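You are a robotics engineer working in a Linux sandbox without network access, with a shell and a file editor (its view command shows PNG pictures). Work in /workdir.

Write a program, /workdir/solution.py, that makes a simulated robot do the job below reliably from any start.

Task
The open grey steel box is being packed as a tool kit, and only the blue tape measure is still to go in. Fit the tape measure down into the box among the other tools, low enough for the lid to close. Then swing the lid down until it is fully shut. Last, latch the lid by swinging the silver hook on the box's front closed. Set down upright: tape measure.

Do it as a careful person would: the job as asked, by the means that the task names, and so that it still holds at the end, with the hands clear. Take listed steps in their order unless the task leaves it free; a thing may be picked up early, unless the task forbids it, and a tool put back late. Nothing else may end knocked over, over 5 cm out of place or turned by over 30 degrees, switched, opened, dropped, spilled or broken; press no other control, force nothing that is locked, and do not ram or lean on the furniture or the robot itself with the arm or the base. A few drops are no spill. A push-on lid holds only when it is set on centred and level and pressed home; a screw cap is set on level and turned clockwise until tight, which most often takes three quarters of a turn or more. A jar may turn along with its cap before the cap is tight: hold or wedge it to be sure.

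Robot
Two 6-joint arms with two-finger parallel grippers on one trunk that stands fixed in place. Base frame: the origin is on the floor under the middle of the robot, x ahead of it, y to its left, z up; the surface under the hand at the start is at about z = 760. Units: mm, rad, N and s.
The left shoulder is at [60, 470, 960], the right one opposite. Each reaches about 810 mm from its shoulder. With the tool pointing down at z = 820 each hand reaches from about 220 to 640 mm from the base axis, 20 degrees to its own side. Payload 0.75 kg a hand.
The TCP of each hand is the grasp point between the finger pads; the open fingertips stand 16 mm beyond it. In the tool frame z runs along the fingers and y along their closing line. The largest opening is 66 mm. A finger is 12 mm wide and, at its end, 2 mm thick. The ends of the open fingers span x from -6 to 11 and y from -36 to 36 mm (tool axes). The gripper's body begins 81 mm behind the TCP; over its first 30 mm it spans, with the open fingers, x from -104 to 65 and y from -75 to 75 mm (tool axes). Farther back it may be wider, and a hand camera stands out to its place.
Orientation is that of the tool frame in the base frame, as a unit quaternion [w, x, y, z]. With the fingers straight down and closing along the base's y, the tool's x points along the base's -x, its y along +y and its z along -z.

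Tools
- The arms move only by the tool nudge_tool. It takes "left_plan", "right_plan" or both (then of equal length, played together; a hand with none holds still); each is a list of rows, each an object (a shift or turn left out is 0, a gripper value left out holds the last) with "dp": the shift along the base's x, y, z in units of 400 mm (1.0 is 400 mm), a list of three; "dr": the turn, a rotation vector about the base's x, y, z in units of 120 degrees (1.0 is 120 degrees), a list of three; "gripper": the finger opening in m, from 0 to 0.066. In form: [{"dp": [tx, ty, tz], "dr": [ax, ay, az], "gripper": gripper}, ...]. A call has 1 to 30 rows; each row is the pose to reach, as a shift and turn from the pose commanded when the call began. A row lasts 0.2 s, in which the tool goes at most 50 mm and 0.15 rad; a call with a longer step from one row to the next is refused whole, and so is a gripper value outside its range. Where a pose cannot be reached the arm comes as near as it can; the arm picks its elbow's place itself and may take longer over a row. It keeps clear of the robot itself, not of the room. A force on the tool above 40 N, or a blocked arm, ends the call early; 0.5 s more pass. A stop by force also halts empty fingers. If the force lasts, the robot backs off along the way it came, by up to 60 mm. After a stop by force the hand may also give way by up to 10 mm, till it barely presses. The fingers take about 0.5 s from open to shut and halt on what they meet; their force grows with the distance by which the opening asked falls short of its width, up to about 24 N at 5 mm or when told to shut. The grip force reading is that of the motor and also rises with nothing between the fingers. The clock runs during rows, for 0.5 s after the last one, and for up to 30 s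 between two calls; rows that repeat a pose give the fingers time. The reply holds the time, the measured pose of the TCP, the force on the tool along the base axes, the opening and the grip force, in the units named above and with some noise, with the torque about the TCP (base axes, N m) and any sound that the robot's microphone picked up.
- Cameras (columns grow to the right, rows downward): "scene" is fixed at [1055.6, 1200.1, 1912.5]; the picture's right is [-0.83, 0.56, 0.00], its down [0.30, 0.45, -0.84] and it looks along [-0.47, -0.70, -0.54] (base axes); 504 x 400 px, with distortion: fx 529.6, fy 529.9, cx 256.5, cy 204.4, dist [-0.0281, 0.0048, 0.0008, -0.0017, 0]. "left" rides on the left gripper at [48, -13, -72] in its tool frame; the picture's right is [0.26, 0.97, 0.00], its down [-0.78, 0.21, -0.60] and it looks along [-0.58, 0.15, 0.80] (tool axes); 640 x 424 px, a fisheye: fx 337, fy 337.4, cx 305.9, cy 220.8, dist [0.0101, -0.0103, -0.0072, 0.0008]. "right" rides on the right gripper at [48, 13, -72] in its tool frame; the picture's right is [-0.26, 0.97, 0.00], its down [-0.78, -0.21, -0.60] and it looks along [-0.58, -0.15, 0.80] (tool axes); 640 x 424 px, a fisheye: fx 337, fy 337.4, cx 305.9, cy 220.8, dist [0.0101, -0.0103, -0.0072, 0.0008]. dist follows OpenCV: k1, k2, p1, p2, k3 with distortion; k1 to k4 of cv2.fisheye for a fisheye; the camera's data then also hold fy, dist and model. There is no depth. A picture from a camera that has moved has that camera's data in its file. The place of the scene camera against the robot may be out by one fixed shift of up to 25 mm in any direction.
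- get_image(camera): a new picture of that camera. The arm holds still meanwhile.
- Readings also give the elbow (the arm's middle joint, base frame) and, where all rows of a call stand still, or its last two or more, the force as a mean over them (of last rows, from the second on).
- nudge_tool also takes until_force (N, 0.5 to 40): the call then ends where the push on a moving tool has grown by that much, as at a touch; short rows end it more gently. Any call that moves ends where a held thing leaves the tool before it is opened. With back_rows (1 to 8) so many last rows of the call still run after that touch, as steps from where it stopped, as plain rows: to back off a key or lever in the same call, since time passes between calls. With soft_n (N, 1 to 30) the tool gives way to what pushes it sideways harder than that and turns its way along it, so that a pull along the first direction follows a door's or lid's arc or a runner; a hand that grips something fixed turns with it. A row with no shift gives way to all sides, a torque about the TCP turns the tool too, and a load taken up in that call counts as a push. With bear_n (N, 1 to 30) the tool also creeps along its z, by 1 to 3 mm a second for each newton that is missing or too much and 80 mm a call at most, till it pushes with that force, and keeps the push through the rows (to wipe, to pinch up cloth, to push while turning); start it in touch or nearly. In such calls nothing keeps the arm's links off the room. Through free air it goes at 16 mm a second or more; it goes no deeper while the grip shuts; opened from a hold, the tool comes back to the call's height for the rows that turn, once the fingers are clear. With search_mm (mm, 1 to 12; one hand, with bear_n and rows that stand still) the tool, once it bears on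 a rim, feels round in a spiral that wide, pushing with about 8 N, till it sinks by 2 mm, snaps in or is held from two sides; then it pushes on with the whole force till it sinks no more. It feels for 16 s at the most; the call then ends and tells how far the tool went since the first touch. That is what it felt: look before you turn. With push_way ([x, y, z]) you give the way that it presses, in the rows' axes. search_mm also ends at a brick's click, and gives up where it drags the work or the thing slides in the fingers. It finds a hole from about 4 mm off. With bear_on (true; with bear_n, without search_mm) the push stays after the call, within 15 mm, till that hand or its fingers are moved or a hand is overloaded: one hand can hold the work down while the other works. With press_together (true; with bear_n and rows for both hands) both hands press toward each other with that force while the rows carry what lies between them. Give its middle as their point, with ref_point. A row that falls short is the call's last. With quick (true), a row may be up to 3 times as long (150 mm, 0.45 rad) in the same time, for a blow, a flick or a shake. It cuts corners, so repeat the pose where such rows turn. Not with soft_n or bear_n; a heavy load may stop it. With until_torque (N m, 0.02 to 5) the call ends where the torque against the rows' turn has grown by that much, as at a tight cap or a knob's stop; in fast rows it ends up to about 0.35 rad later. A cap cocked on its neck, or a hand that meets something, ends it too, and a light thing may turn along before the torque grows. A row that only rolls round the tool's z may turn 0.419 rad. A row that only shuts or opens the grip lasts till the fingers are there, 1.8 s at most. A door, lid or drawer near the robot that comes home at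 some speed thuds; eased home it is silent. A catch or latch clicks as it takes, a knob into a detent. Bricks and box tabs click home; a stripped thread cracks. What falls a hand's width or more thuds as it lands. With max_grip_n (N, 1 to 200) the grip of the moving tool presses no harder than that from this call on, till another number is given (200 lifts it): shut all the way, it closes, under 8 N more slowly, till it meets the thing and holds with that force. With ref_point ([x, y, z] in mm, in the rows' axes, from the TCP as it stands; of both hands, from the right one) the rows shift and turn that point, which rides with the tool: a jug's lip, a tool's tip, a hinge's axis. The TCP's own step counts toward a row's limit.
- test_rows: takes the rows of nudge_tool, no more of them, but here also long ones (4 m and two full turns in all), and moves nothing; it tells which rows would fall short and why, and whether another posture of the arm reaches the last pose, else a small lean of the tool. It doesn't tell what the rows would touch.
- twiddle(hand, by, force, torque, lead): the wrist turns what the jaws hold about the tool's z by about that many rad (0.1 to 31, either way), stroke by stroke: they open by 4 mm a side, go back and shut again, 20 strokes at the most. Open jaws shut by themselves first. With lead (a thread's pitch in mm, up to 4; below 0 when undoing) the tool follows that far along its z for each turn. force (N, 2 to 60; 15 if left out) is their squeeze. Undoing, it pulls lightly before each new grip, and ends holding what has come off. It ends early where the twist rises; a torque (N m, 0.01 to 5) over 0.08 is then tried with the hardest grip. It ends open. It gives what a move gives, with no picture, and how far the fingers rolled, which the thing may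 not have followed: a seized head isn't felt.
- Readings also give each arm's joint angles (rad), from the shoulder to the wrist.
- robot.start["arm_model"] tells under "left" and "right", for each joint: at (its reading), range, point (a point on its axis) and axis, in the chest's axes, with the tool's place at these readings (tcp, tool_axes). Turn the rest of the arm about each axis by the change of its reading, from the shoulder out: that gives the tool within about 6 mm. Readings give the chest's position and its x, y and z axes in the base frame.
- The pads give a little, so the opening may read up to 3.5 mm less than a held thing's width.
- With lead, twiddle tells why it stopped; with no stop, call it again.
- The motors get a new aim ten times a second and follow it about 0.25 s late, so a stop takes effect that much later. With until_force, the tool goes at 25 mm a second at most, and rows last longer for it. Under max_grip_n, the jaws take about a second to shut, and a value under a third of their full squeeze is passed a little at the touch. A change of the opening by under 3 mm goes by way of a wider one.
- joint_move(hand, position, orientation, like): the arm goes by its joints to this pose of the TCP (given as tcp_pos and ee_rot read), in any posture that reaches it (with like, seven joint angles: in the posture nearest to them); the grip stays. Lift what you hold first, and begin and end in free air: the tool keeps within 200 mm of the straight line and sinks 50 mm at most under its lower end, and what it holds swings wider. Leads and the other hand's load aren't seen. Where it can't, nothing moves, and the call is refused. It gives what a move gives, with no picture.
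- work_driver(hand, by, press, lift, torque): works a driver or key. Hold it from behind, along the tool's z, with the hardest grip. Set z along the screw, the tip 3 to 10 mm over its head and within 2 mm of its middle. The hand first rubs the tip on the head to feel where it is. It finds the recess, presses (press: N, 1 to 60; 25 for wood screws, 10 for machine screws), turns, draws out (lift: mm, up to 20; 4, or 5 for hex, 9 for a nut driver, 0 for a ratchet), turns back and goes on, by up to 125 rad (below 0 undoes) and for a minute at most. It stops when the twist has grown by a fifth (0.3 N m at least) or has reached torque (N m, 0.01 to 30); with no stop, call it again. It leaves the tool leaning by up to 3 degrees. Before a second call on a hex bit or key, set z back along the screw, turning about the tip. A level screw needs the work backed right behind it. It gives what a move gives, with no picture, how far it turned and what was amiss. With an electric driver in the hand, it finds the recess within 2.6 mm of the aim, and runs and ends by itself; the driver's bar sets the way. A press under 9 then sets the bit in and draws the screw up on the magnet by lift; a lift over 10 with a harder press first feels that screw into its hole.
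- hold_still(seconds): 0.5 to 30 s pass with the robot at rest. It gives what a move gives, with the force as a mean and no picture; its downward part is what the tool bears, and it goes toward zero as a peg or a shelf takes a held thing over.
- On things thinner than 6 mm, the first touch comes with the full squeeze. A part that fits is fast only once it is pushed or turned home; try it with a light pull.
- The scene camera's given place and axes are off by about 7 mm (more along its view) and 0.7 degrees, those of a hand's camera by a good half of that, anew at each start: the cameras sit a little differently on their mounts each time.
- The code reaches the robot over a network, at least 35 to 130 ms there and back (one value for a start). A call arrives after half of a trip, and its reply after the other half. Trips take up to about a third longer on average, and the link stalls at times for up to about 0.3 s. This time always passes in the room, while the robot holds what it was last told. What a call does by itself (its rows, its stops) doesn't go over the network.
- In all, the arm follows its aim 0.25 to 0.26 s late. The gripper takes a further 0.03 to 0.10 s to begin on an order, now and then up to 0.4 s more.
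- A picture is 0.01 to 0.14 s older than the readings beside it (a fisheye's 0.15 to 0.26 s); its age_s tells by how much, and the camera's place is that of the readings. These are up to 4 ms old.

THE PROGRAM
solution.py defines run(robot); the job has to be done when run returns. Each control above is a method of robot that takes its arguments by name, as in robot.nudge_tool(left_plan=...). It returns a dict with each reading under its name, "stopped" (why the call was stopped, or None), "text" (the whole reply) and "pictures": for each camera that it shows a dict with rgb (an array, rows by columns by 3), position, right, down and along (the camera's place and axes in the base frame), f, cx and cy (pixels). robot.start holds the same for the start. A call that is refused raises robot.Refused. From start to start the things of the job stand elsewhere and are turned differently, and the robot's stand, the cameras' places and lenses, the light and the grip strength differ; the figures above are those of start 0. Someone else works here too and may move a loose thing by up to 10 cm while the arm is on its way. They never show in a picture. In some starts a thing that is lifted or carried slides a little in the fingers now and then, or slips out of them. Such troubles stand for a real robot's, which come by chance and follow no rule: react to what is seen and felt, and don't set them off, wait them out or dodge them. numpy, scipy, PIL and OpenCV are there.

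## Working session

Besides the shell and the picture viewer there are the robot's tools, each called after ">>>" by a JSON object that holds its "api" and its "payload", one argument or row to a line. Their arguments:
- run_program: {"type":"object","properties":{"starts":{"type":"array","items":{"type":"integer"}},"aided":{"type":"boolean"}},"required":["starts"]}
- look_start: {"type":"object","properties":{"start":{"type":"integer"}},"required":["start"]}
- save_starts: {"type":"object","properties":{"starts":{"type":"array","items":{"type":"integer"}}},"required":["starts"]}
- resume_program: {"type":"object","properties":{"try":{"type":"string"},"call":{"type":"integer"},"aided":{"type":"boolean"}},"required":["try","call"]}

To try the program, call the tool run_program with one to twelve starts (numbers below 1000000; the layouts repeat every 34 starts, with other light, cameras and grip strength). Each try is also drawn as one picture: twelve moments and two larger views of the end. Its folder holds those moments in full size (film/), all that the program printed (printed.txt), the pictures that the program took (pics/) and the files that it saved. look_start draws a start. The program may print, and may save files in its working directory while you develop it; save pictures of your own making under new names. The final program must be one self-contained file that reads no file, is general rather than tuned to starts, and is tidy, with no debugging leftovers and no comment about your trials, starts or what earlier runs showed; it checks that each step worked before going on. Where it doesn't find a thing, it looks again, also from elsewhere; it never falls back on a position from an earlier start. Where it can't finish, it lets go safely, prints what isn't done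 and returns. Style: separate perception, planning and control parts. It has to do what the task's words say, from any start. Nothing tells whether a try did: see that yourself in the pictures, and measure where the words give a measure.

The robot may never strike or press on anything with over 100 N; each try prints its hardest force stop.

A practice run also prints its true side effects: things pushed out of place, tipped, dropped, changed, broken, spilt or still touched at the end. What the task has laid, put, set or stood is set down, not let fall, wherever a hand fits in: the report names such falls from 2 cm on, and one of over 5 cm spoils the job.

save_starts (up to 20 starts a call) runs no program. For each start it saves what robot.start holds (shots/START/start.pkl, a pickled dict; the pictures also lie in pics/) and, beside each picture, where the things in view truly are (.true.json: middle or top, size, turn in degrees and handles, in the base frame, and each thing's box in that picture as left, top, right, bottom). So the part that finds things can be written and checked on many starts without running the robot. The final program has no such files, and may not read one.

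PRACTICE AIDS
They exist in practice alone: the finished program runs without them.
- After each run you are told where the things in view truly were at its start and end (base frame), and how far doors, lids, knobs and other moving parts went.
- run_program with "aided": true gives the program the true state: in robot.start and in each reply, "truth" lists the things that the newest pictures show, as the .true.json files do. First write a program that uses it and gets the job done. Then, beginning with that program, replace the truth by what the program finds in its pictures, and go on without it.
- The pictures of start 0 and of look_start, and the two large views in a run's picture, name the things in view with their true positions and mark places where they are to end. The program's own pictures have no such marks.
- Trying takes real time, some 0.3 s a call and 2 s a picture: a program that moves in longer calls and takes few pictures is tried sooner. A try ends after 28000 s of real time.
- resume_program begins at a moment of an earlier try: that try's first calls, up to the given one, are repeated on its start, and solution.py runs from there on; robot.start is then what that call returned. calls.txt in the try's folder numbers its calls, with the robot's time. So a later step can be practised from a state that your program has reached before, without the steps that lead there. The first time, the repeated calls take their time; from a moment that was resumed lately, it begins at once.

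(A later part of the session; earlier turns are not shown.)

```bash
cd /workdir; sed -n 1,420p solution.py
```

```text
"""Packs the tape measure into the steel box, shuts the lid and closes the hook.

The arms' readings are some degrees off, so each step is steered by the hand's own camera: wire models of the
box, the tape measure and the fingers are fitted to its pictures, and the hand is placed relative to them.

Parts: geometry, perception, planning, control, and the job that joins them.
"""

from copy import copy
from itertools import groupby, product
from typing import NamedTuple

import cv2
import numpy as np
from scipy.spatial.transform import Rotation


class Trouble(Exception):
    """A step could not be done."""


class Lost(Trouble):
    """The tape measure is no longer in the fingers."""


# ----------------------------------------------------------------------------
# Geometry: poses are 4 x 4 matrices, lengths are in mm
# ----------------------------------------------------------------------------

X, Y, Z = np.eye(3)


def unit(v):
    v = np.asarray(v, float)
    return v / np.linalg.norm(v)


def turn(axis, degrees):
    return Rotation.from_rotvec(unit(axis) * np.radians(degrees)).as_matrix()


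def between(a, b):
    """The angle between two directions, in degrees."""
    return float(np.degrees(np.arccos(np.clip(unit(a) @ unit(b), -1, 1))))


def toward(a, b, limit=180):
    """The least turn that takes one direction to another, or as much of it as the limit allows."""
    return turn(np.cross(a, b) + 1e-9, min(between(a, b), limit))


def pose(rotation=np.eye(3), position=(0, 0, 0)):
    T = np.eye(4)
    T[:3, :3] = rotation
    T[:3, 3] = position
    return T


def hinged(axis, pivot, degrees):
    """The motion that turns about an axis through a pivot."""
    R = turn(axis, degrees)
    return pose(R, pivot - R @ pivot)


def axes(z, x_hint):
    """The rotation with this z axis whose x axis lies nearest to the hint."""
    z = unit(z)
    x = unit(x_hint - z * np.dot(x_hint, z))
    return np.column_stack([x, np.cross(z, x), z])


def inverse(T):
    return pose(T[:3, :3].T, -T[:3, :3].T @ T[:3, 3])


def place(T, points):
    return np.asarray(points, float) @ T[:3, :3].T + T[:3, 3]


def offset(T, delta):
    """T shifted by delta[:3] and turned about its origin by delta[3:], in its parent's axes."""
    return pose(Rotation.from_rotvec(delta[3:]).as_matrix() @ T[:3, :3], T[:3, 3] + delta[:3])


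def difference(A, B):
    """The delta for which offset(B, delta) is A."""
    return np.r_[A[:3, 3] - B[:3, 3], Rotation.from_matrix(A[:3, :3] @ B[:3, :3].T).as_rotvec()]


def apart(A, B, lever=80):
    """How far two poses lie apart, with turns counted at this distance."""
    return float(np.linalg.norm(difference(A, B) * (1, 1, 1, lever, lever, lever)))


def shifted(T, shift):
    return pose(T[:3, :3], T[:3, 3] + shift)


def heading(T):
    """The direction of a pose's x axis in the level plane, in degrees."""
    return float(np.degrees(np.arctan2(T[1, 0], T[0, 0])))


def levelled(T):
    return pose(turn(Z, heading(T)), T[:3, 3])


def spread(mm, degrees):
    return np.r_[np.broadcast_to(mm, 3), np.radians(np.broadcast_to(degrees, 3))].astype(float)


class Kinematics:
    """One arm's chain of six joints, from the robot's own arm model."""

    def __init__(self, model, chest):
        self.used = [k for k, (low, high) in enumerate(model["range"]) if high > low]
        self.zero = np.array(model["at"])[self.used]
        self.limits = np.array(model["range"])[self.used]
        self.points = place(chest, np.array(model["point"])[self.used])
        self.axes = np.array([chest[:3, :3] @ unit(model["axis"][k]) for k in self.used])
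        self.tool = chest @ pose(axes(model["tool_axes"][2], model["tool_axes"][0]), model["tcp"])

    def forward(self, q):
        """The tool's pose, and the place and direction of each joint's axis."""
        T, points, directions = np.eye(4), [], []
        turns = Rotation.from_rotvec(self.axes * (q - self.zero)[:, None]).as_matrix()
        for point, axis, R in zip(self.points, self.axes, turns):
            points.append(place(T, point))
            directions.append(T[:3, :3] @ axis)
            T = T @ pose(R, point - R @ point)
        return T @ self.tool, np.array(points), np.array(directions)

    def solve(self, target, q, margin=0.0):
        """Joint angles near q for a tool pose, and by about how many mm they miss it."""
        weight = np.r_[1, 1, 1, 200, 200, 200]
        for _ in range(40):
            T, points, directions = self.forward(q)
            error = difference(target, T) * weight
            if np.linalg.norm(error) < 0.02:
                break
            J = np.c_[np.cross(directions, T[:3, 3] - points), directions].T * weight[:, None]
            step = np.linalg.solve(J.T @ J + 20 * np.eye(6), J.T @ error)
            step *= min(1, 0.4 / np.abs(step).max())
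            q = np.clip(q + step, self.limits[:, 0] + margin, self.limits[:, 1] - margin)
        return q, float(np.linalg.norm(error))


# ----------------------------------------------------------------------------
# Perception, tools: pictures, and wire models fitted to their edges
# ----------------------------------------------------------------------------

class View:
    """A picture, the pose of its camera, and its edges."""

    DIRECTIONS = 12

    def __init__(self, picture, camera=None):
        self.rgb = picture["rgb"]
        self.height, self.width = self.rgb.shape[:2]
        self.camera = self.given_camera(picture) if camera is None else camera
        self.fisheye = picture["model"] == "fisheye"
        self.focal = np.array([picture["f"], picture["fy"]])
        self.centre = np.array([picture["cx"], picture["cy"]])
        self.distortion = np.array(picture["dist"], float)
        self.usable = np.ones((self.height, self.width), bool)
        self.log = cv2.GaussianBlur(np.log(self.rgb.astype(np.float32) + 25), (0, 0), 0.8)
        self.gx = cv2.Sobel(self.log, cv2.CV_32F, 1, 0, scale=1 / 8)
        self.gy = cv2.Sobel(self.log, cv2.CV_32F, 0, 1, scale=1 / 8)
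        self._maps = {}

    @staticmethod
    def given_camera(picture):
        return pose(axes(picture["along"], picture["right"]), picture["position"])

    def project(self, points):
        """Pixels of base-frame points."""
        p = place(inverse(self.camera), points)
        d = self.distortion
        if self.fisheye:
            r = np.hypot(p[..., 0], p[..., 1]) + 1e-9
            t = np.arctan2(r, p[..., 2])
            xy = p[..., :2] * (t * np.polyval([*d[::-1], 1], t * t) / r)[..., None]
        else:
            x, y = p[..., 0] / p[..., 2], p[..., 1] / p[..., 2]
            r2 = np.minimum(x * x + y * y, 2)
            k = np.polyval([d[4], d[1], d[0], 1], r2) + 2 * (d[2] * y + d[3] * x)
            xy = np.stack([x * k + d[3] * r2, y * k + d[2] * r2], -1)
        return xy * self.focal + self.centre

    def sample(self, image, pixels):
        """Values of an image at pixels; zero outside it."""
        column, row = np.moveaxis(np.floor(pixels + 0.5).astype(int), -1, 0)
        inside = (column >= 0) & (column < self.width) & (row >= 0) & (row < self.height)
        return image[row * inside, column * inside] * inside

    def outline(self, points):
        """The mask of a convex body with these corners."""
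        chords = np.linspace(points[:, None], points[None], 9).reshape(-1, 3)
        pixels = self.project(chords[place(inverse(self.camera), chords)[:, 2] > 0])
        if len(pixels) < 3:
            return np.zeros(self.usable.shape, bool)
        hull = cv2.convexHull(np.int32(np.clip(pixels, -5000, 5000)))
        return cv2.fillConvexPoly(np.zeros(self.usable.shape, np.uint8), hull, 1) > 0

    def ignore(self, points):
        """Leave out what a convex body hides."""
        self.usable = self.usable & (cv2.dilate(np.uint8(self.outline(points)), np.ones((7, 7))) == 0)
        self._maps = {}

    @staticmethod
    def _across(gx, gy, nx, ny):
        """How much more the picture changes along a normal than square to it."""
        along = np.sqrt(((gx * nx + gy * ny) ** 2).mean(-1))
        square = np.sqrt(((gy * nx - gx * ny) ** 2).mean(-1))
        return np.maximum(along - square, 0)

    def edge_maps(self, blur):
        """For each direction of the normal: how much edge there is within `blur` pixels."""
        if blur not in self._maps:
            disc = cv2.getStructuringElement(cv2.MORPH_ELLIPSE, (2 * blur + 1,) * 2)
            maps = []
            for angle in np.arange(self.DIRECTIONS) * np.pi / self.DIRECTIONS:
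                c, s = np.float32(np.cos(angle)), np.float32(np.sin(angle))
                dx, dy = round(3 * float(s)), round(3 * float(c))
                line = cv2.line(np.zeros((7, 7), np.float32), (3 + dx, 3 - dy), (3 - dx, 3 + dy), 1)
                edge = self._across(self.gx, self.gy, c, s) ** 2
                edge = cv2.filter2D(edge / (edge + 0.02 ** 2), -1, line / line.sum())
                edge = cv2.GaussianBlur(cv2.dilate(edge, disc), (0, 0), 0.6 * blur)
                maps.append(np.pad((edge - 0.7 * cv2.blur(edge, (41, 41))) * self.usable, 1))
            self._maps[blur] = np.array(maps, np.float32)
        return self._maps[blur]

    def nearest_edges(self, pixels, normals, polarity, reach):
        """How far along each normal the best edge within reach lies, and how clear it is."""
        steps = np.arange(-reach - 1, reach + 1.01, 0.5)
        gx = gy = 0
        for aside in (-1.5, 0, 1.5):
            start = pixels + aside * normals[:, ::-1] * (-1, 1)
            line = np.float32(start[:, None] + steps[:, None] * normals[:, None])
            gx = gx + cv2.remap(self.gx, line, None, cv2.INTER_LINEAR) / 3
            gy = gy + cv2.remap(self.gy, line, None, cv2.INTER_LINEAR) / 3
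        nx, ny = normals[:, 0, None, None], normals[:, 1, None, None]
        edge = self._across(gx, gy, nx, ny) * ((gx * nx + gy * ny).sum(-1) * polarity[:, None] >= 0)
        inner = edge[:, 1:-1]
        clear = (inner >= edge[:, :-2]) * (inner > edge[:, 2:]) * inner ** 2 / (inner ** 2 + 0.012 ** 2)
        best = (clear * np.exp(-0.5 * (steps[1:-1] / (0.6 * reach)) ** 2)).argmax(1)
        rows = np.arange(len(pixels))
        a, b, c = (edge[rows, best + k] for k in range(3))
        fine = 0.25 * np.clip((a - c) / np.minimum(a - 2 * b + c, -1e-9), -1, 1)
        return steps[best + 1] + fine, clear[rows, best]


class Block(NamedTuple):
    """A cuboid: its frame and its least and greatest corner in that frame."""
    frame: np.ndarray
    low: tuple
    high: tuple

    def distance(self, points):
        p = place(inverse(self.frame), points)
        outside = np.maximum(self.low - p, p - self.high)
        return np.linalg.norm(np.maximum(outside, 0), axis=-1) + np.minimum(outside.max(-1), 0)

    def hides(self, points, eye):
        start = place(inverse(self.frame), points)
        way = place(inverse(self.frame), eye) - start
        way[np.abs(way) < 1e-9] = 1e-9
        a, b = (np.add(self.low, 0.15) - start) / way, (np.add(self.high, -0.15) - start) / way
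        enter, leave = np.minimum(a, b).max(1), np.maximum(a, b).min(1)
        return (leave > enter) & (leave > 1e-3) & (enter < 1)


class Edge(NamedTuple):
    """A straight edge; if given, its brighter side and the sides from which it does and doesn't show."""
    a: tuple
    b: tuple
    bright: tuple = (0, 0, 0)
    facing: tuple = (0, 0, 0)
    averted: tuple = (0, 0, 0)

    def moved(self, T):
        return Edge(*place(T, self[:2]), *(np.array(self[2:]) @ T[:3, :3].T))


class Fit(NamedTuple):
    pose: np.ndarray
    matched: float
    share: float


class Wireframe:
    """Points along a thing's edges, and the blocks that may hide them."""

    def __init__(self, edges, blocks=(), spacing=8, details=()):
        samples = []
        for k, (a, b, *sides) in enumerate(np.array([*edges, *details], float)):
            count = max(1, int(np.linalg.norm(b - a) / (spacing if k < len(edges) else 2)))
            samples += [(a + (b - a) * (k + 0.5) / count, unit(b - a), *sides) for k in range(count)]
        self.points, self.tangents, self.bright, self.facing, self.averted = np.array(samples).transpose(1, 0, 2)
        self.blocks = blocks

    def _facing_camera(self, view, T):
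        camera = inverse(T) @ view.camera
        sight = self.points - camera[:3, 3]
        sight /= np.linalg.norm(sight, axis=1)[:, None]
        seen = ((sight * self.facing).sum(1) <= 0) & ((sight * self.averted).sum(1) >= 0)
        seen &= (sight @ camera[:3, 2] > 0.3) & (np.abs((sight * self.tangents).sum(1)) < 0.96)
        for block in self.blocks:
            seen &= ~block.hides(self.points, camera[:3, 3])
        return np.flatnonzero(seen)

    def seen(self, view, T):
        """The points that show at this pose: places, pixels, edge normals and polarities."""
        index = self._facing_camera(view, T)
        index = index[view.sample(view.usable, view.project(place(T, self.points[index])))]
        points = place(T, self.points[index])
        pixels = view.project(points)
        along, bright = (view.project(points + way[index] @ T[:3, :3].T) - pixels
                         for way in (self.tangents, self.bright))
        normals = along[:, ::-1] * (-1, 1) / np.linalg.norm(along, axis=1)[:, None]
        return points, pixels, normals, np.sign((bright * normals).sum(1))

    def rate(self, view, guess, pivot, deltas, blur, most=160):
        """How well the edges match for each shift and turn (about the pivot) of a guess."""
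        index = self._facing_camera(view, guess)
        pixels = view.project(place(guess, self.points[index]))
        size = np.array([view.width, view.height])
        index = index[(np.abs(pixels - size / 2) < size / 2 + 30).all(1)]
        thin = len(index) // most + 1
        index = index[::thin]
        ends = place(guess, [self.points[index], self.points[index] + self.tangents[index]]) - pivot
        rates = []
        for part in np.array_split(deltas, len(deltas) // 1000 + 1):
            turns = Rotation.from_rotvec(part[:, 3:]).as_matrix().transpose(0, 2, 1)
            a, b = (view.project(end @ turns + (pivot + part[:, None, :3])) for end in ends)
            angle = np.arctan2(b[..., 0] - a[..., 0], a[..., 1] - b[..., 1])
            direction = np.round(angle / np.pi * view.DIRECTIONS).astype(int) % view.DIRECTIONS
            cell = np.clip(a + 1.5, 0, size + 1).astype(int)
            rates.append(view.edge_maps(blur)[direction, cell[..., 1], cell[..., 0]].sum(1))
        return thin * np.concatenate(rates)

    def refine(self, view, guess, pivot, delta, doubt):
        """Pull a pose onto the nearest edges by robust least squares."""
        anchor = pose(position=pivot)
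        for reach in (6, 4, 3, 2, 2, 1.5):
            T = offset(anchor, delta) @ inverse(anchor) @ guess
            points, pixels, normals, polarity = self.seen(view, T)
            if len(points) < 10:
                return -np.inf, Fit(guess, 0, 0)
            gaps, clear = view.nearest_edges(pixels, normals, polarity, reach)
            slope = np.stack([((view.project(points + axis) - pixels) * normals).sum(1) for axis in (X, Y, Z)], 1)
            J = np.c_[slope, np.cross(points - pivot - delta[:3], slope)]
            step = np.zeros(6)
            for _ in range(4):
                weight = 0.1 * clear / (1 + ((gaps - J @ step) / (0.35 * reach)) ** 2)
                step = np.linalg.solve(J.T @ (J * weight[:, None]) + np.diag(doubt ** -2),
                                       J.T @ (weight * gaps) - delta / doubt ** 2)
            delta = difference(offset(offset(anchor, delta), step), anchor)
        matched = float((clear * np.exp(-0.5 * ((gaps - J @ step) / 0.9) ** 2)).sum())
        T = offset(anchor, delta) @ inverse(anchor) @ guess
        return matched - 0.5 * ((delta / doubt) ** 2).sum(), Fit(T, matched, matched / len(points))

    def fit(self, view, guess, doubt, pivot=None, trials=5000):
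        """The pose that matches the picture best, about `doubt` from the guess at the pivot."""
        pivot = guess[:3, 3] if pivot is None else pivot
        random = np.random.default_rng(0)

        def merit(deltas, blur):
            return self.rate(view, guess, pivot, deltas, blur) - 0.5 * ((deltas / doubt) ** 2).sum(1)

        deltas = 1.1 * doubt * random.normal(size=(trials, 6))
        deltas = deltas[np.argsort(-merit(deltas, 4))[:30]]
        scale = (5000 / trials) ** 0.5
        for blur, width in ((4, 0.35), (4, 0.2), (2, 0.12), (2, 0.06)):
            near = deltas[:, None] + scale * width * doubt * random.normal(size=(len(deltas), 60, 6))
            near[:, 0] = deltas
            merits = merit(near.reshape(-1, 6), blur).reshape(len(deltas), -1)
            deltas = near[np.arange(len(deltas)), merits.argmax(1)]
        results = [self.refine(view, guess, pivot, delta, doubt) for delta in deltas[np.argsort(-merits.max(1))[:6]]]
        return max(results, key=lambda result: result[0])[1]


# ----------------------------------------------------------------------------
# Shapes of the things
#
# The box's frame stands in the middle of its footprint, x toward the hinge and z up.
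# ----------------------------------------------------------------------------

TABLE = 760
BOX_X, BOX_Y, RIM, WALL, FLOOR = 100, 195, 122, 3, 4
LID_LOW, LID_TOP, LID_OPEN = 124, 147, 105
LID_HINGE = np.array([102.0, 0, 124])
HOOK_PIVOT = np.array([-105.0, 0, 95])
HOOK_OPEN = 70
TAPE_LENGTH, TAPE_WIDTH, TAPE_HEIGHT = 72, 32, 67
TOOL_HEIGHT = 18
FULL_OPENING = 66


def lid_frame(angle):
    return hinged(Y, LID_HINGE, angle)


def hook_frame(angle):
    return hinged(X, HOOK_PIVOT, angle)


def loop(corners):
    return [Edge(corners[k - 1], corners[k]) for k in range(len(corners))]


def rectangle(x, y, z):
    return loop([(-x, -y, z), (-x, y, z), (x, y, z), (x, -y, z)])


def uprights(x, y, low, high):
    return [Edge((a, b, low), (a, b, high)) for a in (-x, x) for b in (-y, y)]


def rim_edges(z):
```

```bash
cd /workdir; sed -n 420,780p solution.py
```

```text
def rim_edges(z):
    """A sheet's cut edge shows as a bright band from outside and as one edge from inside."""
    edges = []
    for outer, inner, out in zip(rectangle(BOX_X, BOX_Y, z), rectangle(BOX_X - WALL, BOX_Y - WALL, z), (-Y, -X, Y, X)):
        edges += [outer._replace(bright=-out, facing=out), inner._replace(bright=out, facing=out),
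                  outer._replace(facing=-out)]
    return edges


def tray(frame, low, high, plate):
    """Four walls between two heights, and a plate between two others."""
    x, y = BOX_X, BOX_Y
    return [Block(frame, (-x, -y, low), (WALL - x, y, high)), Block(frame, (x - WALL, -y, low), (x, y, high)),
            Block(frame, (-x, -y, low), (x, WALL - y, high)), Block(frame, (-x, y - WALL, low), (x, y, high)),
            Block(frame, (-x, -y, plate[0]), (x, y, plate[1]))]


def box_blocks(lid_angle):
    lid = lid_frame(lid_angle)
    return (tray(np.eye(4), 0, RIM, (-5, FLOOR)) + tray(lid, LID_LOW, LID_TOP, (LID_TOP - WALL, LID_TOP))
            + [Block(lid, (-117, 61, 138.7), (-BOX_X, 131, 142.5))])


def body_edges():
    label = loop([(-BOX_X, y, z) for y, z in ((55.3, 47), (166.2, 47), (166.2, 81.2), (55.3, 81.2))])
    return (rectangle(BOX_X, BOX_Y, 0) + uprights(BOX_X, BOX_Y, 0, RIM) + rim_edges(RIM) + label
            + rectangle(BOX_X - WALL, BOX_Y - WALL, FLOOR) + uprights(BOX_X - WALL, BOX_Y - WALL, FLOOR, RIM))


def lid_edges(angle):
    edges = rim_edges(LID_LOW) + rectangle(BOX_X, BOX_Y, LID_TOP) + uprights(BOX_X, BOX_Y, LID_LOW, LID_TOP)
    for z in (138.7, 142.5):
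        edges += loop([(-BOX_X, 61, z), (-117, 61, z), (-117, 131, z), (-BOX_X, 131, z)])[1:]
    return [edge.moved(lid_frame(angle)) for edge in edges]


def hook_tab(angle):
    return Block(hook_frame(angle), (-124, -13, 116), (-107.5, -8.5, 137))


def hook_edges(angle):
    plate = loop([(-107.5, y, z) for y, z in ((6, 88), (-14.5, 88), (-14, 144), (6.5, 144), (6.5, 138),
                                              (-8, 138), (-8, 101), (6, 101))])
    tab = loop([(-124, y, z) for y, z in ((-13, 116), (-13, 137), (-8.5, 137), (-8.5, 116))])
    tab += [Edge(edge.a, np.add(edge.a, 16 * X)) for edge in tab]
    return [edge.moved(hook_frame(angle)) for edge in plate + tab]


def box_model(lid_angle, hook_angle=None):
    edges, blocks = body_edges() + lid_edges(lid_angle), box_blocks(lid_angle)
    if hook_angle is None:
        return Wireframe(edges, blocks)
    return Wireframe(edges, blocks + [hook_tab(hook_angle)], details=hook_edges(hook_angle))


def finger_model(opening):
    """The fingers' edges that a hand's camera sees, in the tool frame."""
    ends = np.array([[(7.7, 0.2, 16), (-2, 0.2, 16.3)], [(7.6, 3, 16), (18.7, 25.7, -38)],
                     [(-2, 0.2, 16.3), (-10.9, 2.6, -9.1)], [(-10.9, 2.6, -9.1), (-18.3, 4.6, -30.2)],
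                     [(1.6, 2.1, -1.4), (10.3, 6.3, -45.2)], [(1.6, 2.1, -1.4), (-10.4, 5.2, -35.1)]])
    ends = ends + Y * opening / 2
    return Wireframe([Edge(*pair) for side in (1, -1) for pair in ends * (1, side, 1)], spacing=1.5)


def finger_hulls(opening):
    """The corners of each finger, in the tool frame."""
    slices = ((16, -3, 8, 0, 3), (-38, -20, 19, 4, 26), (-48, -20, 30, 4, 29), (-81, -20, 26, 0, 29))
    corners = np.array([(x, y + opening / 2, z) for z, x0, x1, y0, y1 in slices for x in (x0, x1) for y in (y0, y1)])
    return [corners, corners * (1, -1, 1)]


# The tape measure's frame stands in the middle of its foot, x toward the button's end.
TAPE_HUB = np.array([-1.4, 0, 33.5])
BUTTON_WAY = turn(Y, -49.5) @ X


def tape_profile():
    """The corners of the case's outline, and the outward normal of the side that ends at each."""
    angles = np.arange(0, 201, 10)
    radii = np.interp(angles, range(0, 201, 40), (35.5, 35.4, 32, 31.1, 31.8, 36.4))
    corners = np.array([(-35.6, 0, 3), (-32.6, 0, 0), (33.6, 0, 0), (35.6, 0, 3), (35.6, 0, 20)]
                       + [TAPE_HUB + turn(Y, -angle) @ X * radius for angle, radius in zip(angles, radii)])
    return corners, np.array([unit(np.cross(Y, b - a)) for a, b in zip(np.roll(corners, 1, 0), corners)])


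TAPE_CORNERS, TAPE_NORMALS = tape_profile()
TAPE_HULL = np.vstack([TAPE_CORNERS - TAPE_WIDTH / 2 * Y, TAPE_CORNERS + TAPE_WIDTH / 2 * Y])


class Case(NamedTuple):
    """The tape measure as an obstacle."""
    frame: np.ndarray

    def distance(self, points):
        p = place(inverse(self.frame), points)
        beyond = p @ TAPE_NORMALS.T - (TAPE_CORNERS * TAPE_NORMALS).sum(1)
        return np.maximum(beyond.max(-1), np.abs(p[..., 1]) - TAPE_WIDTH / 2 - 1)


def hub_height(rotation):
    """How high the hub is when the tape measure, turned so, rests on a level surface."""
    return ((TAPE_HUB - TAPE_HULL) @ rotation[2]).max()


def is_upright(tape):
    return between(tape[:3, 2], Z) < 12


def settled(tape):
    """A pose that is nearly upright, flat or on edge, made exactly so."""
    R, hub = tape[:3, :3], place(tape, TAPE_HUB)
    for up in (Z, Y, -Y, R[2] * (1, 0, 1)):
        if between(R @ up, Z) < 12:
            R = toward(R @ up, Z) @ R
            break
    return pose(R, hub - R @ TAPE_HUB)


def tape_model():
    """The outline of the case as seen from any side, the blue discs on its sides and the blue button."""
    edges = []
    for k, (corner, normal) in enumerate(zip(TAPE_CORNERS, TAPE_NORMALS)):
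        after = TAPE_NORMALS[(k + 1) % len(TAPE_NORMALS)]
        edges += [Edge(corner - 14 * Y, corner + 14 * Y, normal + after, *sides)
                  for sides in ((normal, after), (after, normal))]
        for side in (Y, -Y):
            ends = TAPE_CORNERS[k - 1] + 15 * side, corner + 15 * side
            edges += [Edge(*ends, normal, side, normal), Edge(*ends, (0, 0, 0), normal, side)]
    spokes = np.array([turn(Y, angle) @ X for angle in range(0, 360, 10)])
    for before, out in zip(np.roll(spokes, 1, 0), spokes):
        for side in (Y, -Y):
            root, face = (TAPE_HUB + 26.4 * np.array([before, out]) + depth * side for depth in (15, 18.4))
            edges += [Edge(*root, -out, side + 0.15 * out, -out), Edge(*face, facing=side, averted=out),
                      Edge(*face, facing=out + 1.5 * side, averted=side)]
    button = loop([TAPE_HUB + 37 * BUTTON_WAY + turn(BUTTON_WAY, angle) @ Y * 9 for angle in range(0, 360, 24)])
    return Wireframe(edges + [edge._replace(facing=BUTTON_WAY) for edge in button], spacing=3)


def tape_paint():
    """Points with their normals on the tape measure's dark parts and on its blue parts."""
    dark = [(corner + y * Y, normal) for corner, normal in zip(TAPE_CORNERS, TAPE_NORMALS) for y in (-11, 0, 11)
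            if unit(corner - TAPE_HUB) @ BUTTON_WAY < 0.88]
    dark += [((x, y, 0), -Z) for x in range(-28, 29, 8) for y in (-11, 0, 11)]
    dark += [(np.array([x, 0, 6]) + 15 * side, side) for x in range(-30, 31, 6) for side in (Y, -Y) if abs(x) > 10]
    blue = [(TAPE_HUB + 37 * BUTTON_WAY + turn(BUTTON_WAY, angle) @ Y * 4, BUTTON_WAY)
            for angle in range(0, 360, 40)]
    for out, side in product([turn(Y, angle) @ X for angle in range(0, 360, 30)], (Y, -Y)):
        blue += [(TAPE_HUB + 25 * out + 17 * side, unit(side + 0.7 * out))]
    return np.array(dark), np.array(blue)


def lattice(low, high, spacing):
    sides = [np.linspace(a, b, int((b - a) / spacing) + 2) for a, b in zip(low, high)]
    return np.stack(np.meshgrid(*sides), -1).reshape(-1, 3)


# The rail, the camera, the housing opposite it and the wrist, in the tool frame.
PALM = np.vstack([lattice(low, high, 14) for low, high in (
    ((-22, -75, -115), (22, 75, -81)), ((22, -28, -102), (66, 28, -68)),
    ((-104, -28, -148), (-22, 28, -98)), ((-32, -32, -230), (32, 32, -115)))])


def finger_points(opening):
    """Points along the fingers' long edges, in the tool frame."""
    slices = np.reshape(finger_hulls(opening), (2, -1, 4, 3))
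    return np.linspace(slices[:, :-1], slices[:, 1:], 7).reshape(-1, 3)


TAPE_BULK = lattice((-TAPE_LENGTH / 2, -18, 0), (TAPE_LENGTH / 2, 18, TAPE_HEIGHT), 20)


# ----------------------------------------------------------------------------
# Perception, things
# ----------------------------------------------------------------------------

TAPE = tape_model()
TAPE_PAINT = tape_paint()
STANDING = [turn(Z, yaw) for yaw in range(0, 360, 15)]
ANY_ATTITUDE = [yaw @ attitude for yaw in STANDING
                for attitude in [turn(X, 90), turn(X, -90)] + [turn(Y, k * 360 / 14) for k in range(14)]]


def calibrate_mount(picture, tool, opening):
    """Where a hand's camera truly sits on the tool, from how it sees the fingers."""
    view = View(picture)
    fit = finger_model(opening).fit(view, tool, spread(3.3, 0.25), view.camera[:3, 3], trials=2000)
    return inverse(fit.pose if fit.share > 0.5 else tool) @ view.camera


def find_box(view, lid_angle):
    """The box anywhere in front of the robot, or None."""
    model = box_model(lid_angle)
    rough = model.fit(view, pose(position=(420, 0, TABLE)), spread((90, 130, 1), (0.1, 0.1, 9)), trials=20000)
    fit = model.fit(view, rough.pose, spread((12, 12, 8), (0.5, 0.5, 2)), trials=2000)
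    return levelled(fit.pose) if fit.share > 0.36 else None


def track_box(view, box, lid_angle):
    """The box's new pose if it has been moved from this one, else None."""
    model = box_model(lid_angle)
    here = model.fit(view, box, spread((3, 3, 1), (0.1, 0.1, 1)), trials=500)
    there = model.fit(view, box, spread((50, 50, 1), (0.1, 0.1, 12)), trials=10000)
    return levelled(there.pose) if there.share > max(0.3, 1.3 * here.share) else None


def read_lid(view, box):
    """Whether the lid shows as shut, ajar or open: the angle that matches the picture best, or None."""
    shares = {angle: box_model(angle).fit(view, box, spread(5, 1.5), view.camera[:3, 3], trials=2000).share
              for angle in (0, 3, 8, LID_OPEN)}
    angle = max(shares, key=shares.get)
    return angle if shares[angle] > 0.4 else None


def read_hook(view, box):
    """The angle at which the hook's edges match the picture best, or None."""
    shares = {}
    for angle in range(0, HOOK_OPEN + 1, 2):
        _, pixels, normals, polarity = Wireframe(hook_edges(angle), [hook_tab(angle)], spacing=2).seen(view, box)
        if len(pixels):
            gaps, clear = view.nearest_edges(pixels, normals, polarity, 3)
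            shares[angle] = np.sum(clear * np.exp(-0.5 * (gaps / 1.5) ** 2)) / (len(pixels) + 5)
    angle = max(shares, key=shares.get, default=None)
    return angle if shares.get(angle, 0) > 0.33 else None


def without_box(view, box, lid_angle, above=0):
    """The view less what the box's walls above this height and its lid cover."""
    rest = copy(view)
    for block in box_blocks(lid_angle):
        corners = place(block.frame, list(product(*zip(block.low, block.high))))
        if corners[:, 2].max() > above:
            rest.ignore(place(box, np.maximum(corners, (-np.inf, -np.inf, above))))
    return rest


def ground_clutter(view, box, tape=None):
    """For points in the box's frame: how thickly edges and unseen places lie around.

    With the tape measure's pose it is the table's clutter: all but that, down to a few times the table's grain."""
    xs, ys = np.arange(-200, 200), np.arange(-200, 750)
    grid = np.stack(np.broadcast_arrays(xs[:, None], ys[None], TOOL_HEIGHT), -1)
    pixels = view.project(place(box, grid))
    plan = cv2.GaussianBlur(cv2.remap(view.log, np.float32(pixels), None, cv2.INTER_LINEAR), (0, 0), 1.2)
    contrast = np.sqrt(np.square(np.gradient(plan, axis=(0, 1))).sum(0).mean(-1))
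    shown = view.sample(without_box(view, box, LID_OPEN, TOOL_HEIGHT).usable, pixels)
    faintest = 0.08
    if tape is not None:
        faintest = 2.5 * np.median(contrast[shown])
        covered = cv2.dilate(np.uint8(view.outline(place(tape, TAPE_HULL))), np.ones((19, 19)))
        contrast = cv2.GaussianBlur(contrast * (view.sample(covered, pixels) == 0), (0, 0), 3)
    clutter = cv2.GaussianBlur(np.where(shown, contrast ** 4 / (contrast ** 4 + faintest ** 4), 1), (0, 0), 10)

    def lookup(points):
        index = np.clip(np.round(points[..., :2] - grid[0, 0, :2]), 0, np.array(clutter.shape) - 1).astype(int)
        return clutter[index[..., 0], index[..., 1]]
    return lookup


def soft_step(value, width):
    return 1 / (1 + np.exp(-np.clip(value / width, -20, 20)))


def tape_colours(view):
    """How dark and how blue each pixel is for this picture's light, from 0 to 1."""
    red, green, blue = view.log.transpose(2, 0, 1)
    brightness, tint = view.log.mean(2), blue - (red + green) / 2
    cast = np.median(tint[brightness < np.percentile(brightness, 30)])
    blueness = soft_step(tint - cast - 0.2, 0.04) * soft_step(0.3 - (green - red), 0.04)
    darkness = soft_step(max(np.percentile(brightness, 90) - 0.35, np.log(135)) - brightness, 0.07) * (1 - blueness)
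    return darkness, blueness


def colour_match(view, colours, T, shifts=np.zeros((1, 3))):
    """For each shift of a tape measure's pose: how well its dark and its blue parts match, from 0 to 1."""
    shares = []
    for image, paint in zip(colours, TAPE_PAINT):
        weight = paint[:, 1] @ T[:3, :3].T @ unit(view.camera[:3, 3] - T[:3, 3]) - 0.1
        pixels = view.project(place(T, paint[weight > 0, 0]) + shifts[:, None])
        weight = weight[weight > 0] * view.sample(view.usable, pixels)
        shares.append((view.sample(image, pixels) * weight).sum(1) / (weight.sum(1) + 0.5))
    return shares[0] * shares[1] ** 0.5


def likely_spots(view, colours, level):
    """Places just above this level with something blue in something dark, the likeliest first."""
    cell = 3
    xs, ys = np.arange(150, 700, cell), np.arange(-350, 850, cell)
    grid = np.stack(np.broadcast_arrays(xs[:, None], ys[None], level + TAPE_HUB[2]), -1)
    pixels = view.project(grid)
    near = np.linalg.norm(grid - view.camera[:3, 3], axis=-1) < 650
    darkness, blueness = (np.float32(near * view.sample(image * view.usable, pixels)) for image in colours)

    def around(image, radius):
        return cv2.GaussianBlur(image, (0, 0), radius / cell)

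    blue, body = around(np.maximum(blueness - 0.2, 0), 15), darkness + blueness
    merit = around(body, 15) * blue / (blue + 0.01) * (1.3 - around(body, 45))
    peaks = (merit == cv2.dilate(merit, np.ones((15, 15)))) & (merit > 0.02)
    return grid[peaks][np.argsort(-merit[peaks])[:4]]


def fit_tape(view, colours, guess, doubt, enough=50):
    """A tape measure near a guess, and how sure it is, from 0 to 1; less so with too few edge points."""
    fit = TAPE.fit(view, guess, doubt, place(guess, TAPE_HUB), trials=1000)
    return fit.pose, fit.share * min(1, fit.matched / enough) * colour_match(view, colours, fit.pose)[0]


def find_tape(view, level, attitudes):
    """The pose of the tape measure at rest on this level in one of these attitudes, or None."""
    colours, eye = tape_colours(view), view.camera[:3, 3]
    shifts = lattice((-32, -32, 0), (32, 32, 0), 4)[::2]
    guesses = []
    for spot, rotation in product(likely_spots(view, colours, level), attitudes):
        hub = eye + (spot - eye) * (level + hub_height(rotation) - eye[2]) / (spot[2] - eye[2])
        guess = pose(rotation, hub - rotation @ TAPE_HUB)
        match = colour_match(view, colours, guess, shifts)
        best = np.argsort(-match)[:30]
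        deltas = np.c_[shifts[best], np.zeros((30, 3))]
        merit = match[best] * (10 + np.maximum(TAPE.rate(view, guess, hub, deltas, 2, most=80), 0))
        guesses.append((merit.max(), offset(guess, deltas[merit.argmax()])))
    guesses = [guess for _, guess in sorted(guesses, key=lambda entry: -entry[0])]
    standing = [guess for guess in guesses if is_upright(guess)][:4]
    fallen = [settled(fit_tape(view, colours, guess, spread((4, 4, 2), 8))[0])
              for guess in [guess for guess in guesses if not is_upright(guess)][:8]]
    fits = [fit_tape(view, colours, guess, spread((4, 4, 2), (1, 1, 7))) for guess in standing + fallen]
    found, sureness = max(fits, key=lambda fit: fit[1] * (1.2 if is_upright(fit[0]) else 1), default=(np.eye(4), 0))
    return settled(found) if sureness > 0.25 else None


def track_tape(view, guess, doubt):
    """The tape measure where it is expected, or None."""
    found, sureness = fit_tape(view, tape_colours(view), guess, doubt, enough=20)
    return found if sureness > 0.22 else None


# ----------------------------------------------------------------------------
# Planning
# ----------------------------------------------------------------------------

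DOWN = np.diag([-1.0, 1, -1])
GRIP_HEIGHT = 52
RELEASE_OPENING = 40
WEDGE_HEIGHT, WEDGE_WAY = 41, 11
MOST_LEAN = 50
FORK_RADIUS, FORK_OPENING, FORK_SLOPE = 165, 36, 25
FORK_POSTURE = np.array([0.2, 0.7, 1.2, 1.6, 1.4, 1.4])
PUSH_POSTURE = np.array([1.2, 0.2, 2.0, -1.0, 0.8, 2.0])
OWN_BODY = [Block(np.eye(4), (-300, -600, 0), (178, 600, 840)), Block(np.eye(4), (-70, -70, 0), (70, 70, 1700)),
            Block(np.eye(4), (-20, 390, 0), (140, 550, 1000)), Block(np.eye(4), (-20, -550, 0), (140, -390, 1000))]


def obstacles(box, lid_angle):
    return [block._replace(frame=box @ block.frame) for block in box_blocks(lid_angle)] + OWN_BODY


def clearance(poses, body, blocks):
    points = np.vstack([place(T, body) for T in poses])
    return min(block.distance(points).min() for block in blocks)


def backed(T, distance):
```

```bash
cd /workdir; sed -i 's/samples += \[(a + (b - a) \* (k + 0.5) \/ count, unit(b - a), \*sides) for k in range(count)\]/samples += [(a + (b - a) * (n + 0.5) \/ count, unit(b - a), *sides) for n in range(count)]/' src/20_vision*; grep -n "for n in range(count)" src/20_vision*; bash dev/final.sh; cp solution.py dev/final_v1.py
```

```text
153:            samples += [(a + (b - a) * (n + 0.5) / count, unit(b - a), *sides) for n in range(count)]
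1493 lines
once: []
[]
```

>>> {"api": "run_program", "payload": {
  "starts": [102,103,104,105,106,107,108,109,110,111,112,113]
}}

```text
start 102: the program ran to its end; ended at 172 s after 76 calls; force stops 0; side effects: none; picture: runs/033_start102/film.png
truly, at the start (base frame, mm): tape measure middle [352.0, 261.0, 793.0], turned 120.0 degrees; safe box top [420.0, 0.0, 764.0], turned -90.0 degrees; battery box lid middle [568.0, 1.0, 980.0], turned to 105.0 degrees (shut 0.0, open 105.0); battery box hook middle [311.0, -26.0, 857.0], turned to 70.0 degrees (shut 0.0, open 70.0); sanding block middle [400.0, 410.0, 775.0], turned -90.0 degrees
truly, at the end (base frame, mm): battery box lid middle [418.0, 2.0, 904.0], turned to -0.0 degrees (shut 0.0, open 105.0); battery box hook middle [311.0, -7.0, 880.0], turned to 0.0 degrees (shut 0.0, open 70.0); sanding block middle [400.0, 410.0, 775.0], turned -90.0 degrees
truly, parts that move: battery box lid turns from 0 (shut) to 105 (open) degrees: 105 at the start, -0 to 105 on the way, -0 at the end; battery box hook turns from 0 (shut) to 70 (open) degrees: 70 at the start, -0 to 70 on the way, 0 at the end
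The tape measure stands in the box, the lid is shut and the hook is closed.

start 103: the program ran to its end; ended at 174 s after 77 calls; force stops 0; side effects: none; picture: runs/033_start103/film.png
truly, at the start (base frame, mm): tape measure middle [386.0, 187.0, 793.0], turned 1.0 degrees; safe box top [351.0, -73.0, 764.0], turned -93.0 degrees; battery box lid middle [499.0, -80.0, 980.0], turned to 105.0 degrees (shut 0.0, open 105.0); battery box hook middle [241.0, -93.0, 857.0], turned to 70.0 degrees (shut 0.0, open 70.0); sanding block middle [350.0, 310.0, 775.0], turned -90.0 degrees; black propeller middle [611.0, -397.0, 874.0], turned -134.0 degrees; motor bell middle [627.0, -413.0, 874.0], turned to 0.0 degrees (shut 0.0, open 360.0)
truly, at the end (base frame, mm): battery box lid middle [349.0, -70.0, 904.0], turned to -0.0 degrees (shut 0.0, open 105.0); battery box hook middle [242.0, -73.0, 880.0], turned to 0.0 degrees (shut 0.0, open 70.0); sanding block middle [350.0, 310.0, 775.0], turned -90.0 degrees; black propeller middle [611.0, -397.0, 874.0], turned -134.0 degrees; motor bell middle [627.0, -413.0, 874.0], turned to 0.0 degrees (shut 0.0, open 360.0)
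truly, parts that move: battery box lid turns from 0 (shut) to 105 (open) degrees: 105 at the start, -0 to 105 on the way, -0 at the end; battery box hook turns from 0 (shut) to 70 (open) degrees: 70 at the start, -0 to 70 on the way, 0 at the end; motor bell turns from 0 (shut) to 360 (open) degrees: 0 at the start, 0 to 0 on the way, 0 at the end
The tape measure stands in the box, the lid is shut and the hook is closed.

start 104: the program ran to its end; ended at 466 s after 207 calls; force stops 0; side effects: none; picture: runs/033_start104/film.png
truly, at the start (base frame, mm): tape measure middle [533.0, 333.0, 793.0], turned -141.0 degrees; safe box top [470.0, 0.0, 764.0], turned -90.0 degrees; battery box lid middle [618.0, 1.0, 980.0], turned to 105.0 degrees (shut 0.0, open 105.0); battery box hook middle [361.0, -26.0, 857.0], turned to 70.0 degrees (shut 0.0, open 70.0); sanding block middle [450.0, 410.0, 775.0], turned -90.0 degrees
truly, at the end (base frame, mm): battery box lid middle [469.0, 2.0, 904.0], turned to -0.0 degrees (shut 0.0, open 105.0); battery box hook middle [362.0, -6.0, 880.0], turned to 0.0 degrees (shut 0.0, open 70.0); sanding block middle [450.0, 410.0, 775.0], turned -90.0 degrees
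truly, parts that move: battery box lid turns from 0 (shut) to 105 (open) degrees: 105 at the start, -0 to 105 on the way, -0 at the end; battery box hook turns from 0 (shut) to 70 (open) degrees: 70 at the start, -0 to 70 on the way, 0 at the end; hot air switch slides from 0 (shut) to 10 (open) mm: 0 at the start, 0 to 0 on the way, 0 at the end
Looking again: the tape measure slipped out of the fingers.
The tape measure stands in the box, the lid is shut and the hook is closed.

start 105: the program ran to its end; ended at 170 s after 79 calls; force stops 0; side effects: none; picture: runs/033_start105/film.png
truly, at the start (base frame, mm): tape measure middle [267.0, 380.0, 793.0], turned -81.0 degrees; safe box top [370.0, 0.0, 764.0], turned -90.0 degrees; battery box lid middle [518.0, 1.0, 980.0], turned to 105.0 degrees (shut 0.0, open 105.0); battery box hook middle [261.0, -26.0, 857.0], turned to 70.0 degrees (shut 0.0, open 70.0); sanding block middle [350.0, 410.0, 775.0], turned -90.0 degrees
truly, at the end (base frame, mm): battery box lid middle [369.0, 4.0, 904.0], turned to -0.0 degrees (shut 0.0, open 105.0); battery box hook middle [262.0, -4.0, 880.0], turned to 0.0 degrees (shut 0.0, open 70.0); sanding block middle [350.0, 410.0, 775.0], turned -90.0 degrees
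truly, parts that move: battery box lid turns from 0 (shut) to 105 (open) degrees: 105 at the start, -0 to 105 on the way, -0 at the end; battery box hook turns from 0 (shut) to 70 (open) degrees: 70 at the start, -0 to 70 on the way, 0 at the end
The tape measure stands in the box, the lid is shut and the hook is closed.

start 106: the program ran to its end; ended at 153 s after 81 calls; force stops 0; side effects: none; picture: runs/033_start106/film.png
truly, at the start (base frame, mm): tape measure middle [503.0, 245.0, 793.0], turned -177.0 degrees; safe box top [420.0, -50.0, 764.0], turned -90.0 degrees; battery box lid middle [568.0, -49.0, 980.0], turned to 105.0 degrees (shut 0.0, open 105.0); battery box hook middle [311.0, -76.0, 857.0], turned to 70.0 degrees (shut 0.0, open 70.0); sanding block middle [400.0, 360.0, 775.0], turned -90.0 degrees
truly, at the end (base frame, mm): battery box lid middle [418.0, -49.0, 904.0], turned to -0.0 degrees (shut 0.0, open 105.0); battery box hook middle [311.0, -76.0, 857.0], turned to 70.0 degrees (shut 0.0, open 70.0); sanding block middle [400.0, 360.0, 775.0], turned -90.0 degrees; steel battery box middle [420.0, -50.0, 821.0], turned -90.0 degrees; plug adapter middle [631.0, 97.0, 764.0], turned -75.0 degrees; solder reel middle [605.0, 385.0, 779.0], turned -90.0 degrees; pliers middle [635.0, -33.0, 768.0], turned -8.0 degrees; cross screwdriver middle [770.0, 163.0, 775.0], turned 3.0 degrees; iron's cord middle [758.0, 303.0, 772.0]
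truly, parts that move: battery box lid turns from 0 (shut) to 105 (open) degrees: 105 at the start, -0 to 105 on the way, -0 at the end; battery box hook turns from 0 (shut) to 70 (open) degrees: 70 at the start, 70 to 70 on the way, 70 at the end
Stopped: the lid does not show as shut. Not done: shutting the lid, latching the hook.

start 107: the program ran to its end; ended at 177 s after 80 calls; force stops 0; side effects: none; picture: runs/033_start107/film.png
truly, at the start (base frame, mm): tape measure middle [269.0, 131.0, 793.0], turned -172.0 degrees; safe box top [370.0, -100.0, 764.0], turned -90.0 degrees; battery box lid middle [518.0, -99.0, 980.0], turned to 105.0 degrees (shut 0.0, open 105.0); battery box hook middle [261.0, -126.0, 857.0], turned to 70.0 degrees (shut 0.0, open 70.0); sanding block middle [350.0, 310.0, 775.0], turned -90.0 degrees; black propeller middle [611.0, -397.0, 874.0], turned -134.0 degrees; motor bell middle [627.0, -413.0, 874.0], turned to 0.0 degrees (shut 0.0, open 360.0)
truly, at the end (base frame, mm): battery box lid middle [368.0, -99.0, 904.0], turned to -0.0 degrees (shut 0.0, open 105.0); battery box hook middle [261.0, -107.0, 880.0], turned to 0.0 degrees (shut 0.0, open 70.0); sanding block middle [350.0, 310.0, 775.0], turned -90.0 degrees; black propeller middle [611.0, -397.0, 874.0], turned -134.0 degrees; motor bell middle [627.0, -413.0, 874.0], turned to 0.0 degrees (shut 0.0, open 360.0)
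truly, parts that move: battery box lid turns from 0 (shut) to 105 (open) degrees: 105 at the start, -0 to 105 on the way, -0 at the end; battery box hook turns from 0 (shut) to 70 (open) degrees: 70 at the start, -0 to 70 on the way, 0 at the end; motor bell turns from 0 (shut) to 360 (open) degrees: 0 at the start, 0 to 0 on the way, 0 at the end
The tape measure stands in the box, the lid is shut and the hook is closed.

start 108: the program ran to its end; ended at 168 s after 76 calls; force stops 0; side effects: none; picture: runs/033_start108/film.png
truly, at the start (base frame, mm): tape measure middle [411.0, 210.0, 793.0], turned -14.0 degrees; safe box top [322.0, -93.0, 764.0], turned -89.0 degrees; battery box lid middle [470.0, -88.0, 980.0], turned to 105.0 degrees (shut 0.0, open 105.0); battery box hook middle [214.0, -121.0, 857.0], turned to 70.0 degrees (shut 0.0, open 70.0); sanding block middle [350.0, 360.0, 775.0], turned -90.0 degrees; black propeller middle [611.0, -347.0, 874.0], turned -134.0 degrees; motor bell middle [627.0, -363.0, 874.0], turned to 0.0 degrees (shut 0.0, open 360.0)
truly, at the end (base frame, mm): battery box lid middle [321.0, -93.0, 904.0], turned to -0.0 degrees (shut 0.0, open 105.0); battery box hook middle [214.0, -104.0, 880.0], turned to 0.0 degrees (shut 0.0, open 70.0); sanding block middle [350.0, 360.0, 775.0], turned -90.0 degrees; black propeller middle [611.0, -347.0, 874.0], turned -134.0 degrees; motor bell middle [627.0, -363.0, 874.0], turned to 0.0 degrees (shut 0.0, open 360.0)
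truly, parts that move: battery box lid turns from 0 (shut) to 105 (open) degrees: 105 at the start, -0 to 105 on the way, -0 at the end; battery box hook turns from 0 (shut) to 70 (open) degrees: 70 at the start, -0 to 70 on the way, 0 at the end; motor bell turns from 0 (shut) to 360 (open) degrees: 0 at the start, 0 to 0 on the way, 0 at the end
The tape measure stands in the box, the lid is shut and the hook is closed.

start 109: the program ran to its end; ended at 167 s after 78 calls; force stops 0; side effects: none; picture: runs/033_start109/film.png
truly, at the start (base frame, mm): tape measure middle [298.0, 374.0, 793.0], turned 142.0 degrees; safe box top [420.0, -50.0, 764.0], turned -90.0 degrees; battery box lid middle [568.0, -49.0, 980.0], turned to 105.0 degrees (shut 0.0, open 105.0); battery box hook middle [311.0, -76.0, 857.0], turned to 70.0 degrees (shut 0.0, open 70.0); sanding block middle [400.0, 360.0, 775.0], turned -90.0 degrees
truly, at the end (base frame, mm): battery box lid middle [418.0, -49.0, 904.0], turned to -0.0 degrees (shut 0.0, open 105.0); battery box hook middle [311.0, -57.0, 880.0], turned to 0.0 degrees (shut 0.0, open 70.0); sanding block middle [400.0, 360.0, 775.0], turned -90.0 degrees
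truly, parts that move: battery box lid turns from 0 (shut) to 105 (open) degrees: 105 at the start, -0 to 105 on the way, -0 at the end; battery box hook turns from 0 (shut) to 70 (open) degrees: 70 at the start, -0 to 70 on the way, 0 at the end
The tape measure stands in the box, the lid is shut and the hook is closed.

start 110: the program ran to its end; ended at 177 s after 83 calls; force stops 0; side effects: none; picture: runs/033_start110/film.png
truly, at the start (base frame, mm): tape measure middle [256.0, 344.0, 793.0], turned -37.0 degrees; safe box top [360.0, 25.0, 764.0], turned -89.0 degrees; battery box lid middle [508.0, 28.0, 980.0], turned to 105.0 degrees (shut 0.0, open 105.0); battery box hook middle [252.0, -2.0, 857.0], turned to 70.0 degrees (shut 0.0, open 70.0); sanding block middle [350.0, 410.0, 775.0], turned -90.0 degrees
truly, at the end (base frame, mm): battery box lid middle [359.0, 28.0, 904.0], turned to -0.0 degrees (shut 0.0, open 105.0); battery box hook middle [252.0, 19.0, 880.0], turned to 0.0 degrees (shut 0.0, open 70.0); sanding block middle [350.0, 410.0, 775.0], turned -90.0 degrees
truly, parts that move: battery box lid turns from 0 (shut) to 105 (open) degrees: 105 at the start, -0 to 105 on the way, -0 at the end; battery box hook turns from 0 (shut) to 70 (open) degrees: 70 at the start, -0 to 70 on the way, 0 at the end
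The tape measure stands in the box, the lid is shut and the hook is closed.

start 111: the program ran to its end; ended at 183 s after 82 calls; force stops 0; side effects: none; picture: runs/033_start111/film.png
truly, at the start (base frame, mm): tape measure middle [261.0, 427.0, 793.0], turned -74.0 degrees; safe box top [332.0, -52.0, 764.0], turned -84.0 degrees; battery box lid middle [479.0, -35.0, 980.0], turned to 105.0 degrees (shut 0.0, open 105.0); battery box hook middle [227.0, -89.0, 857.0], turned to 70.0 degrees (shut 0.0, open 70.0); sanding block middle [350.0, 460.0, 775.0], turned -90.0 degrees
truly, at the end (base frame, mm): battery box lid middle [330.0, -51.0, 904.0], turned to -0.0 degrees (shut 0.0, open 105.0); battery box hook middle [225.0, -71.0, 880.0], turned to 0.0 degrees (shut 0.0, open 70.0); sanding block middle [350.0, 460.0, 775.0], turned -90.0 degrees
truly, parts that move: battery box lid turns from 0 (shut) to 105 (open) degrees: 105 at the start, -0 to 105 on the way, -0 at the end; battery box hook turns from 0 (shut) to 70 (open) degrees: 70 at the start, -0 to 70 on the way, 0 at the end
The tape measure stands in the box, the lid is shut and the hook is closed.

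start 112: the program ran to its end; ended at 172 s after 82 calls; force stops 0; side effects: none; picture: runs/033_start112/film.png
truly, at the start (base frame, mm): tape measure middle [346.0, 311.0, 793.0], turned 159.0 degrees; safe box top [400.0, 31.0, 764.0], turned -84.0 degrees; battery box lid middle [547.0, 48.0, 980.0], turned to 105.0 degrees (shut 0.0, open 105.0); battery box hook middle [295.0, -6.0, 857.0], turned to 70.0 degrees (shut 0.0, open 70.0); sanding block middle [400.0, 410.0, 775.0], turned -90.0 degrees
truly, at the end (base frame, mm): battery box lid middle [398.0, 32.0, 904.0], turned to -0.0 degrees (shut 0.0, open 105.0); battery box hook middle [293.0, 12.0, 880.0], turned to 0.0 degrees (shut 0.0, open 70.0); sanding block middle [400.0, 410.0, 775.0], turned -90.0 degrees
truly, parts that move: battery box lid turns from 0 (shut) to 105 (open) degrees: 105 at the start, -0 to 105 on the way, -0 at the end; battery box hook turns from 0 (shut) to 70 (open) degrees: 70 at the start, -0 to 70 on the way, 0 at the end
The tape measure stands in the box, the lid is shut and the hook is closed.

start 113: the program ran to its end; ended at 172 s after 83 calls; force stops 0; side effects: none; picture: runs/033_start113/film.png
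truly, at the start (base frame, mm): tape measure middle [255.0, 228.0, 793.0], turned 76.0 degrees; safe box top [370.0, -50.0, 764.0], turned -90.0 degrees; battery box lid middle [518.0, -49.0, 980.0], turned to 105.0 degrees (shut 0.0, open 105.0); battery box hook middle [261.0, -76.0, 857.0], turned to 70.0 degrees (shut 0.0, open 70.0); sanding block middle [350.0, 360.0, 775.0], turned -90.0 degrees; spinner nut middle [602.0, -339.0, 874.0], turned -134.0 degrees; black propeller middle [611.0, -347.0, 874.0], turned -134.0 degrees; motor bell middle [627.0, -363.0, 874.0], turned to 0.0 degrees (shut 0.0, open 360.0)
truly, at the end (base frame, mm): battery box lid middle [368.0, -48.0, 904.0], turned to -0.0 degrees (shut 0.0, open 105.0); battery box hook middle [261.0, -57.0, 880.0], turned to 0.0 degrees (shut 0.0, open 70.0); sanding block middle [350.0, 360.0, 775.0], turned -90.0 degrees; spinner nut middle [602.0, -339.0, 874.0], turned -134.0 degrees; black propeller middle [611.0, -347.0, 874.0], turned -134.0 degrees; motor bell middle [627.0, -363.0, 874.0], turned to 0.0 degrees (shut 0.0, open 360.0)
truly, parts that move: battery box lid turns from 0 (shut) to 105 (open) degrees: 105 at the start, -0 to 105 on the way, -0 at the end; battery box hook turns from 0 (shut) to 70 (open) degrees: 70 at the start, -0 to 70 on the way, 0 at the end; motor bell turns from 0 (shut) to 360 (open) degrees: 0 at the start, 0 to 0 on the way, 0 at the end
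The tape measure stands in the box, the lid is shut and the hook is closed.
```

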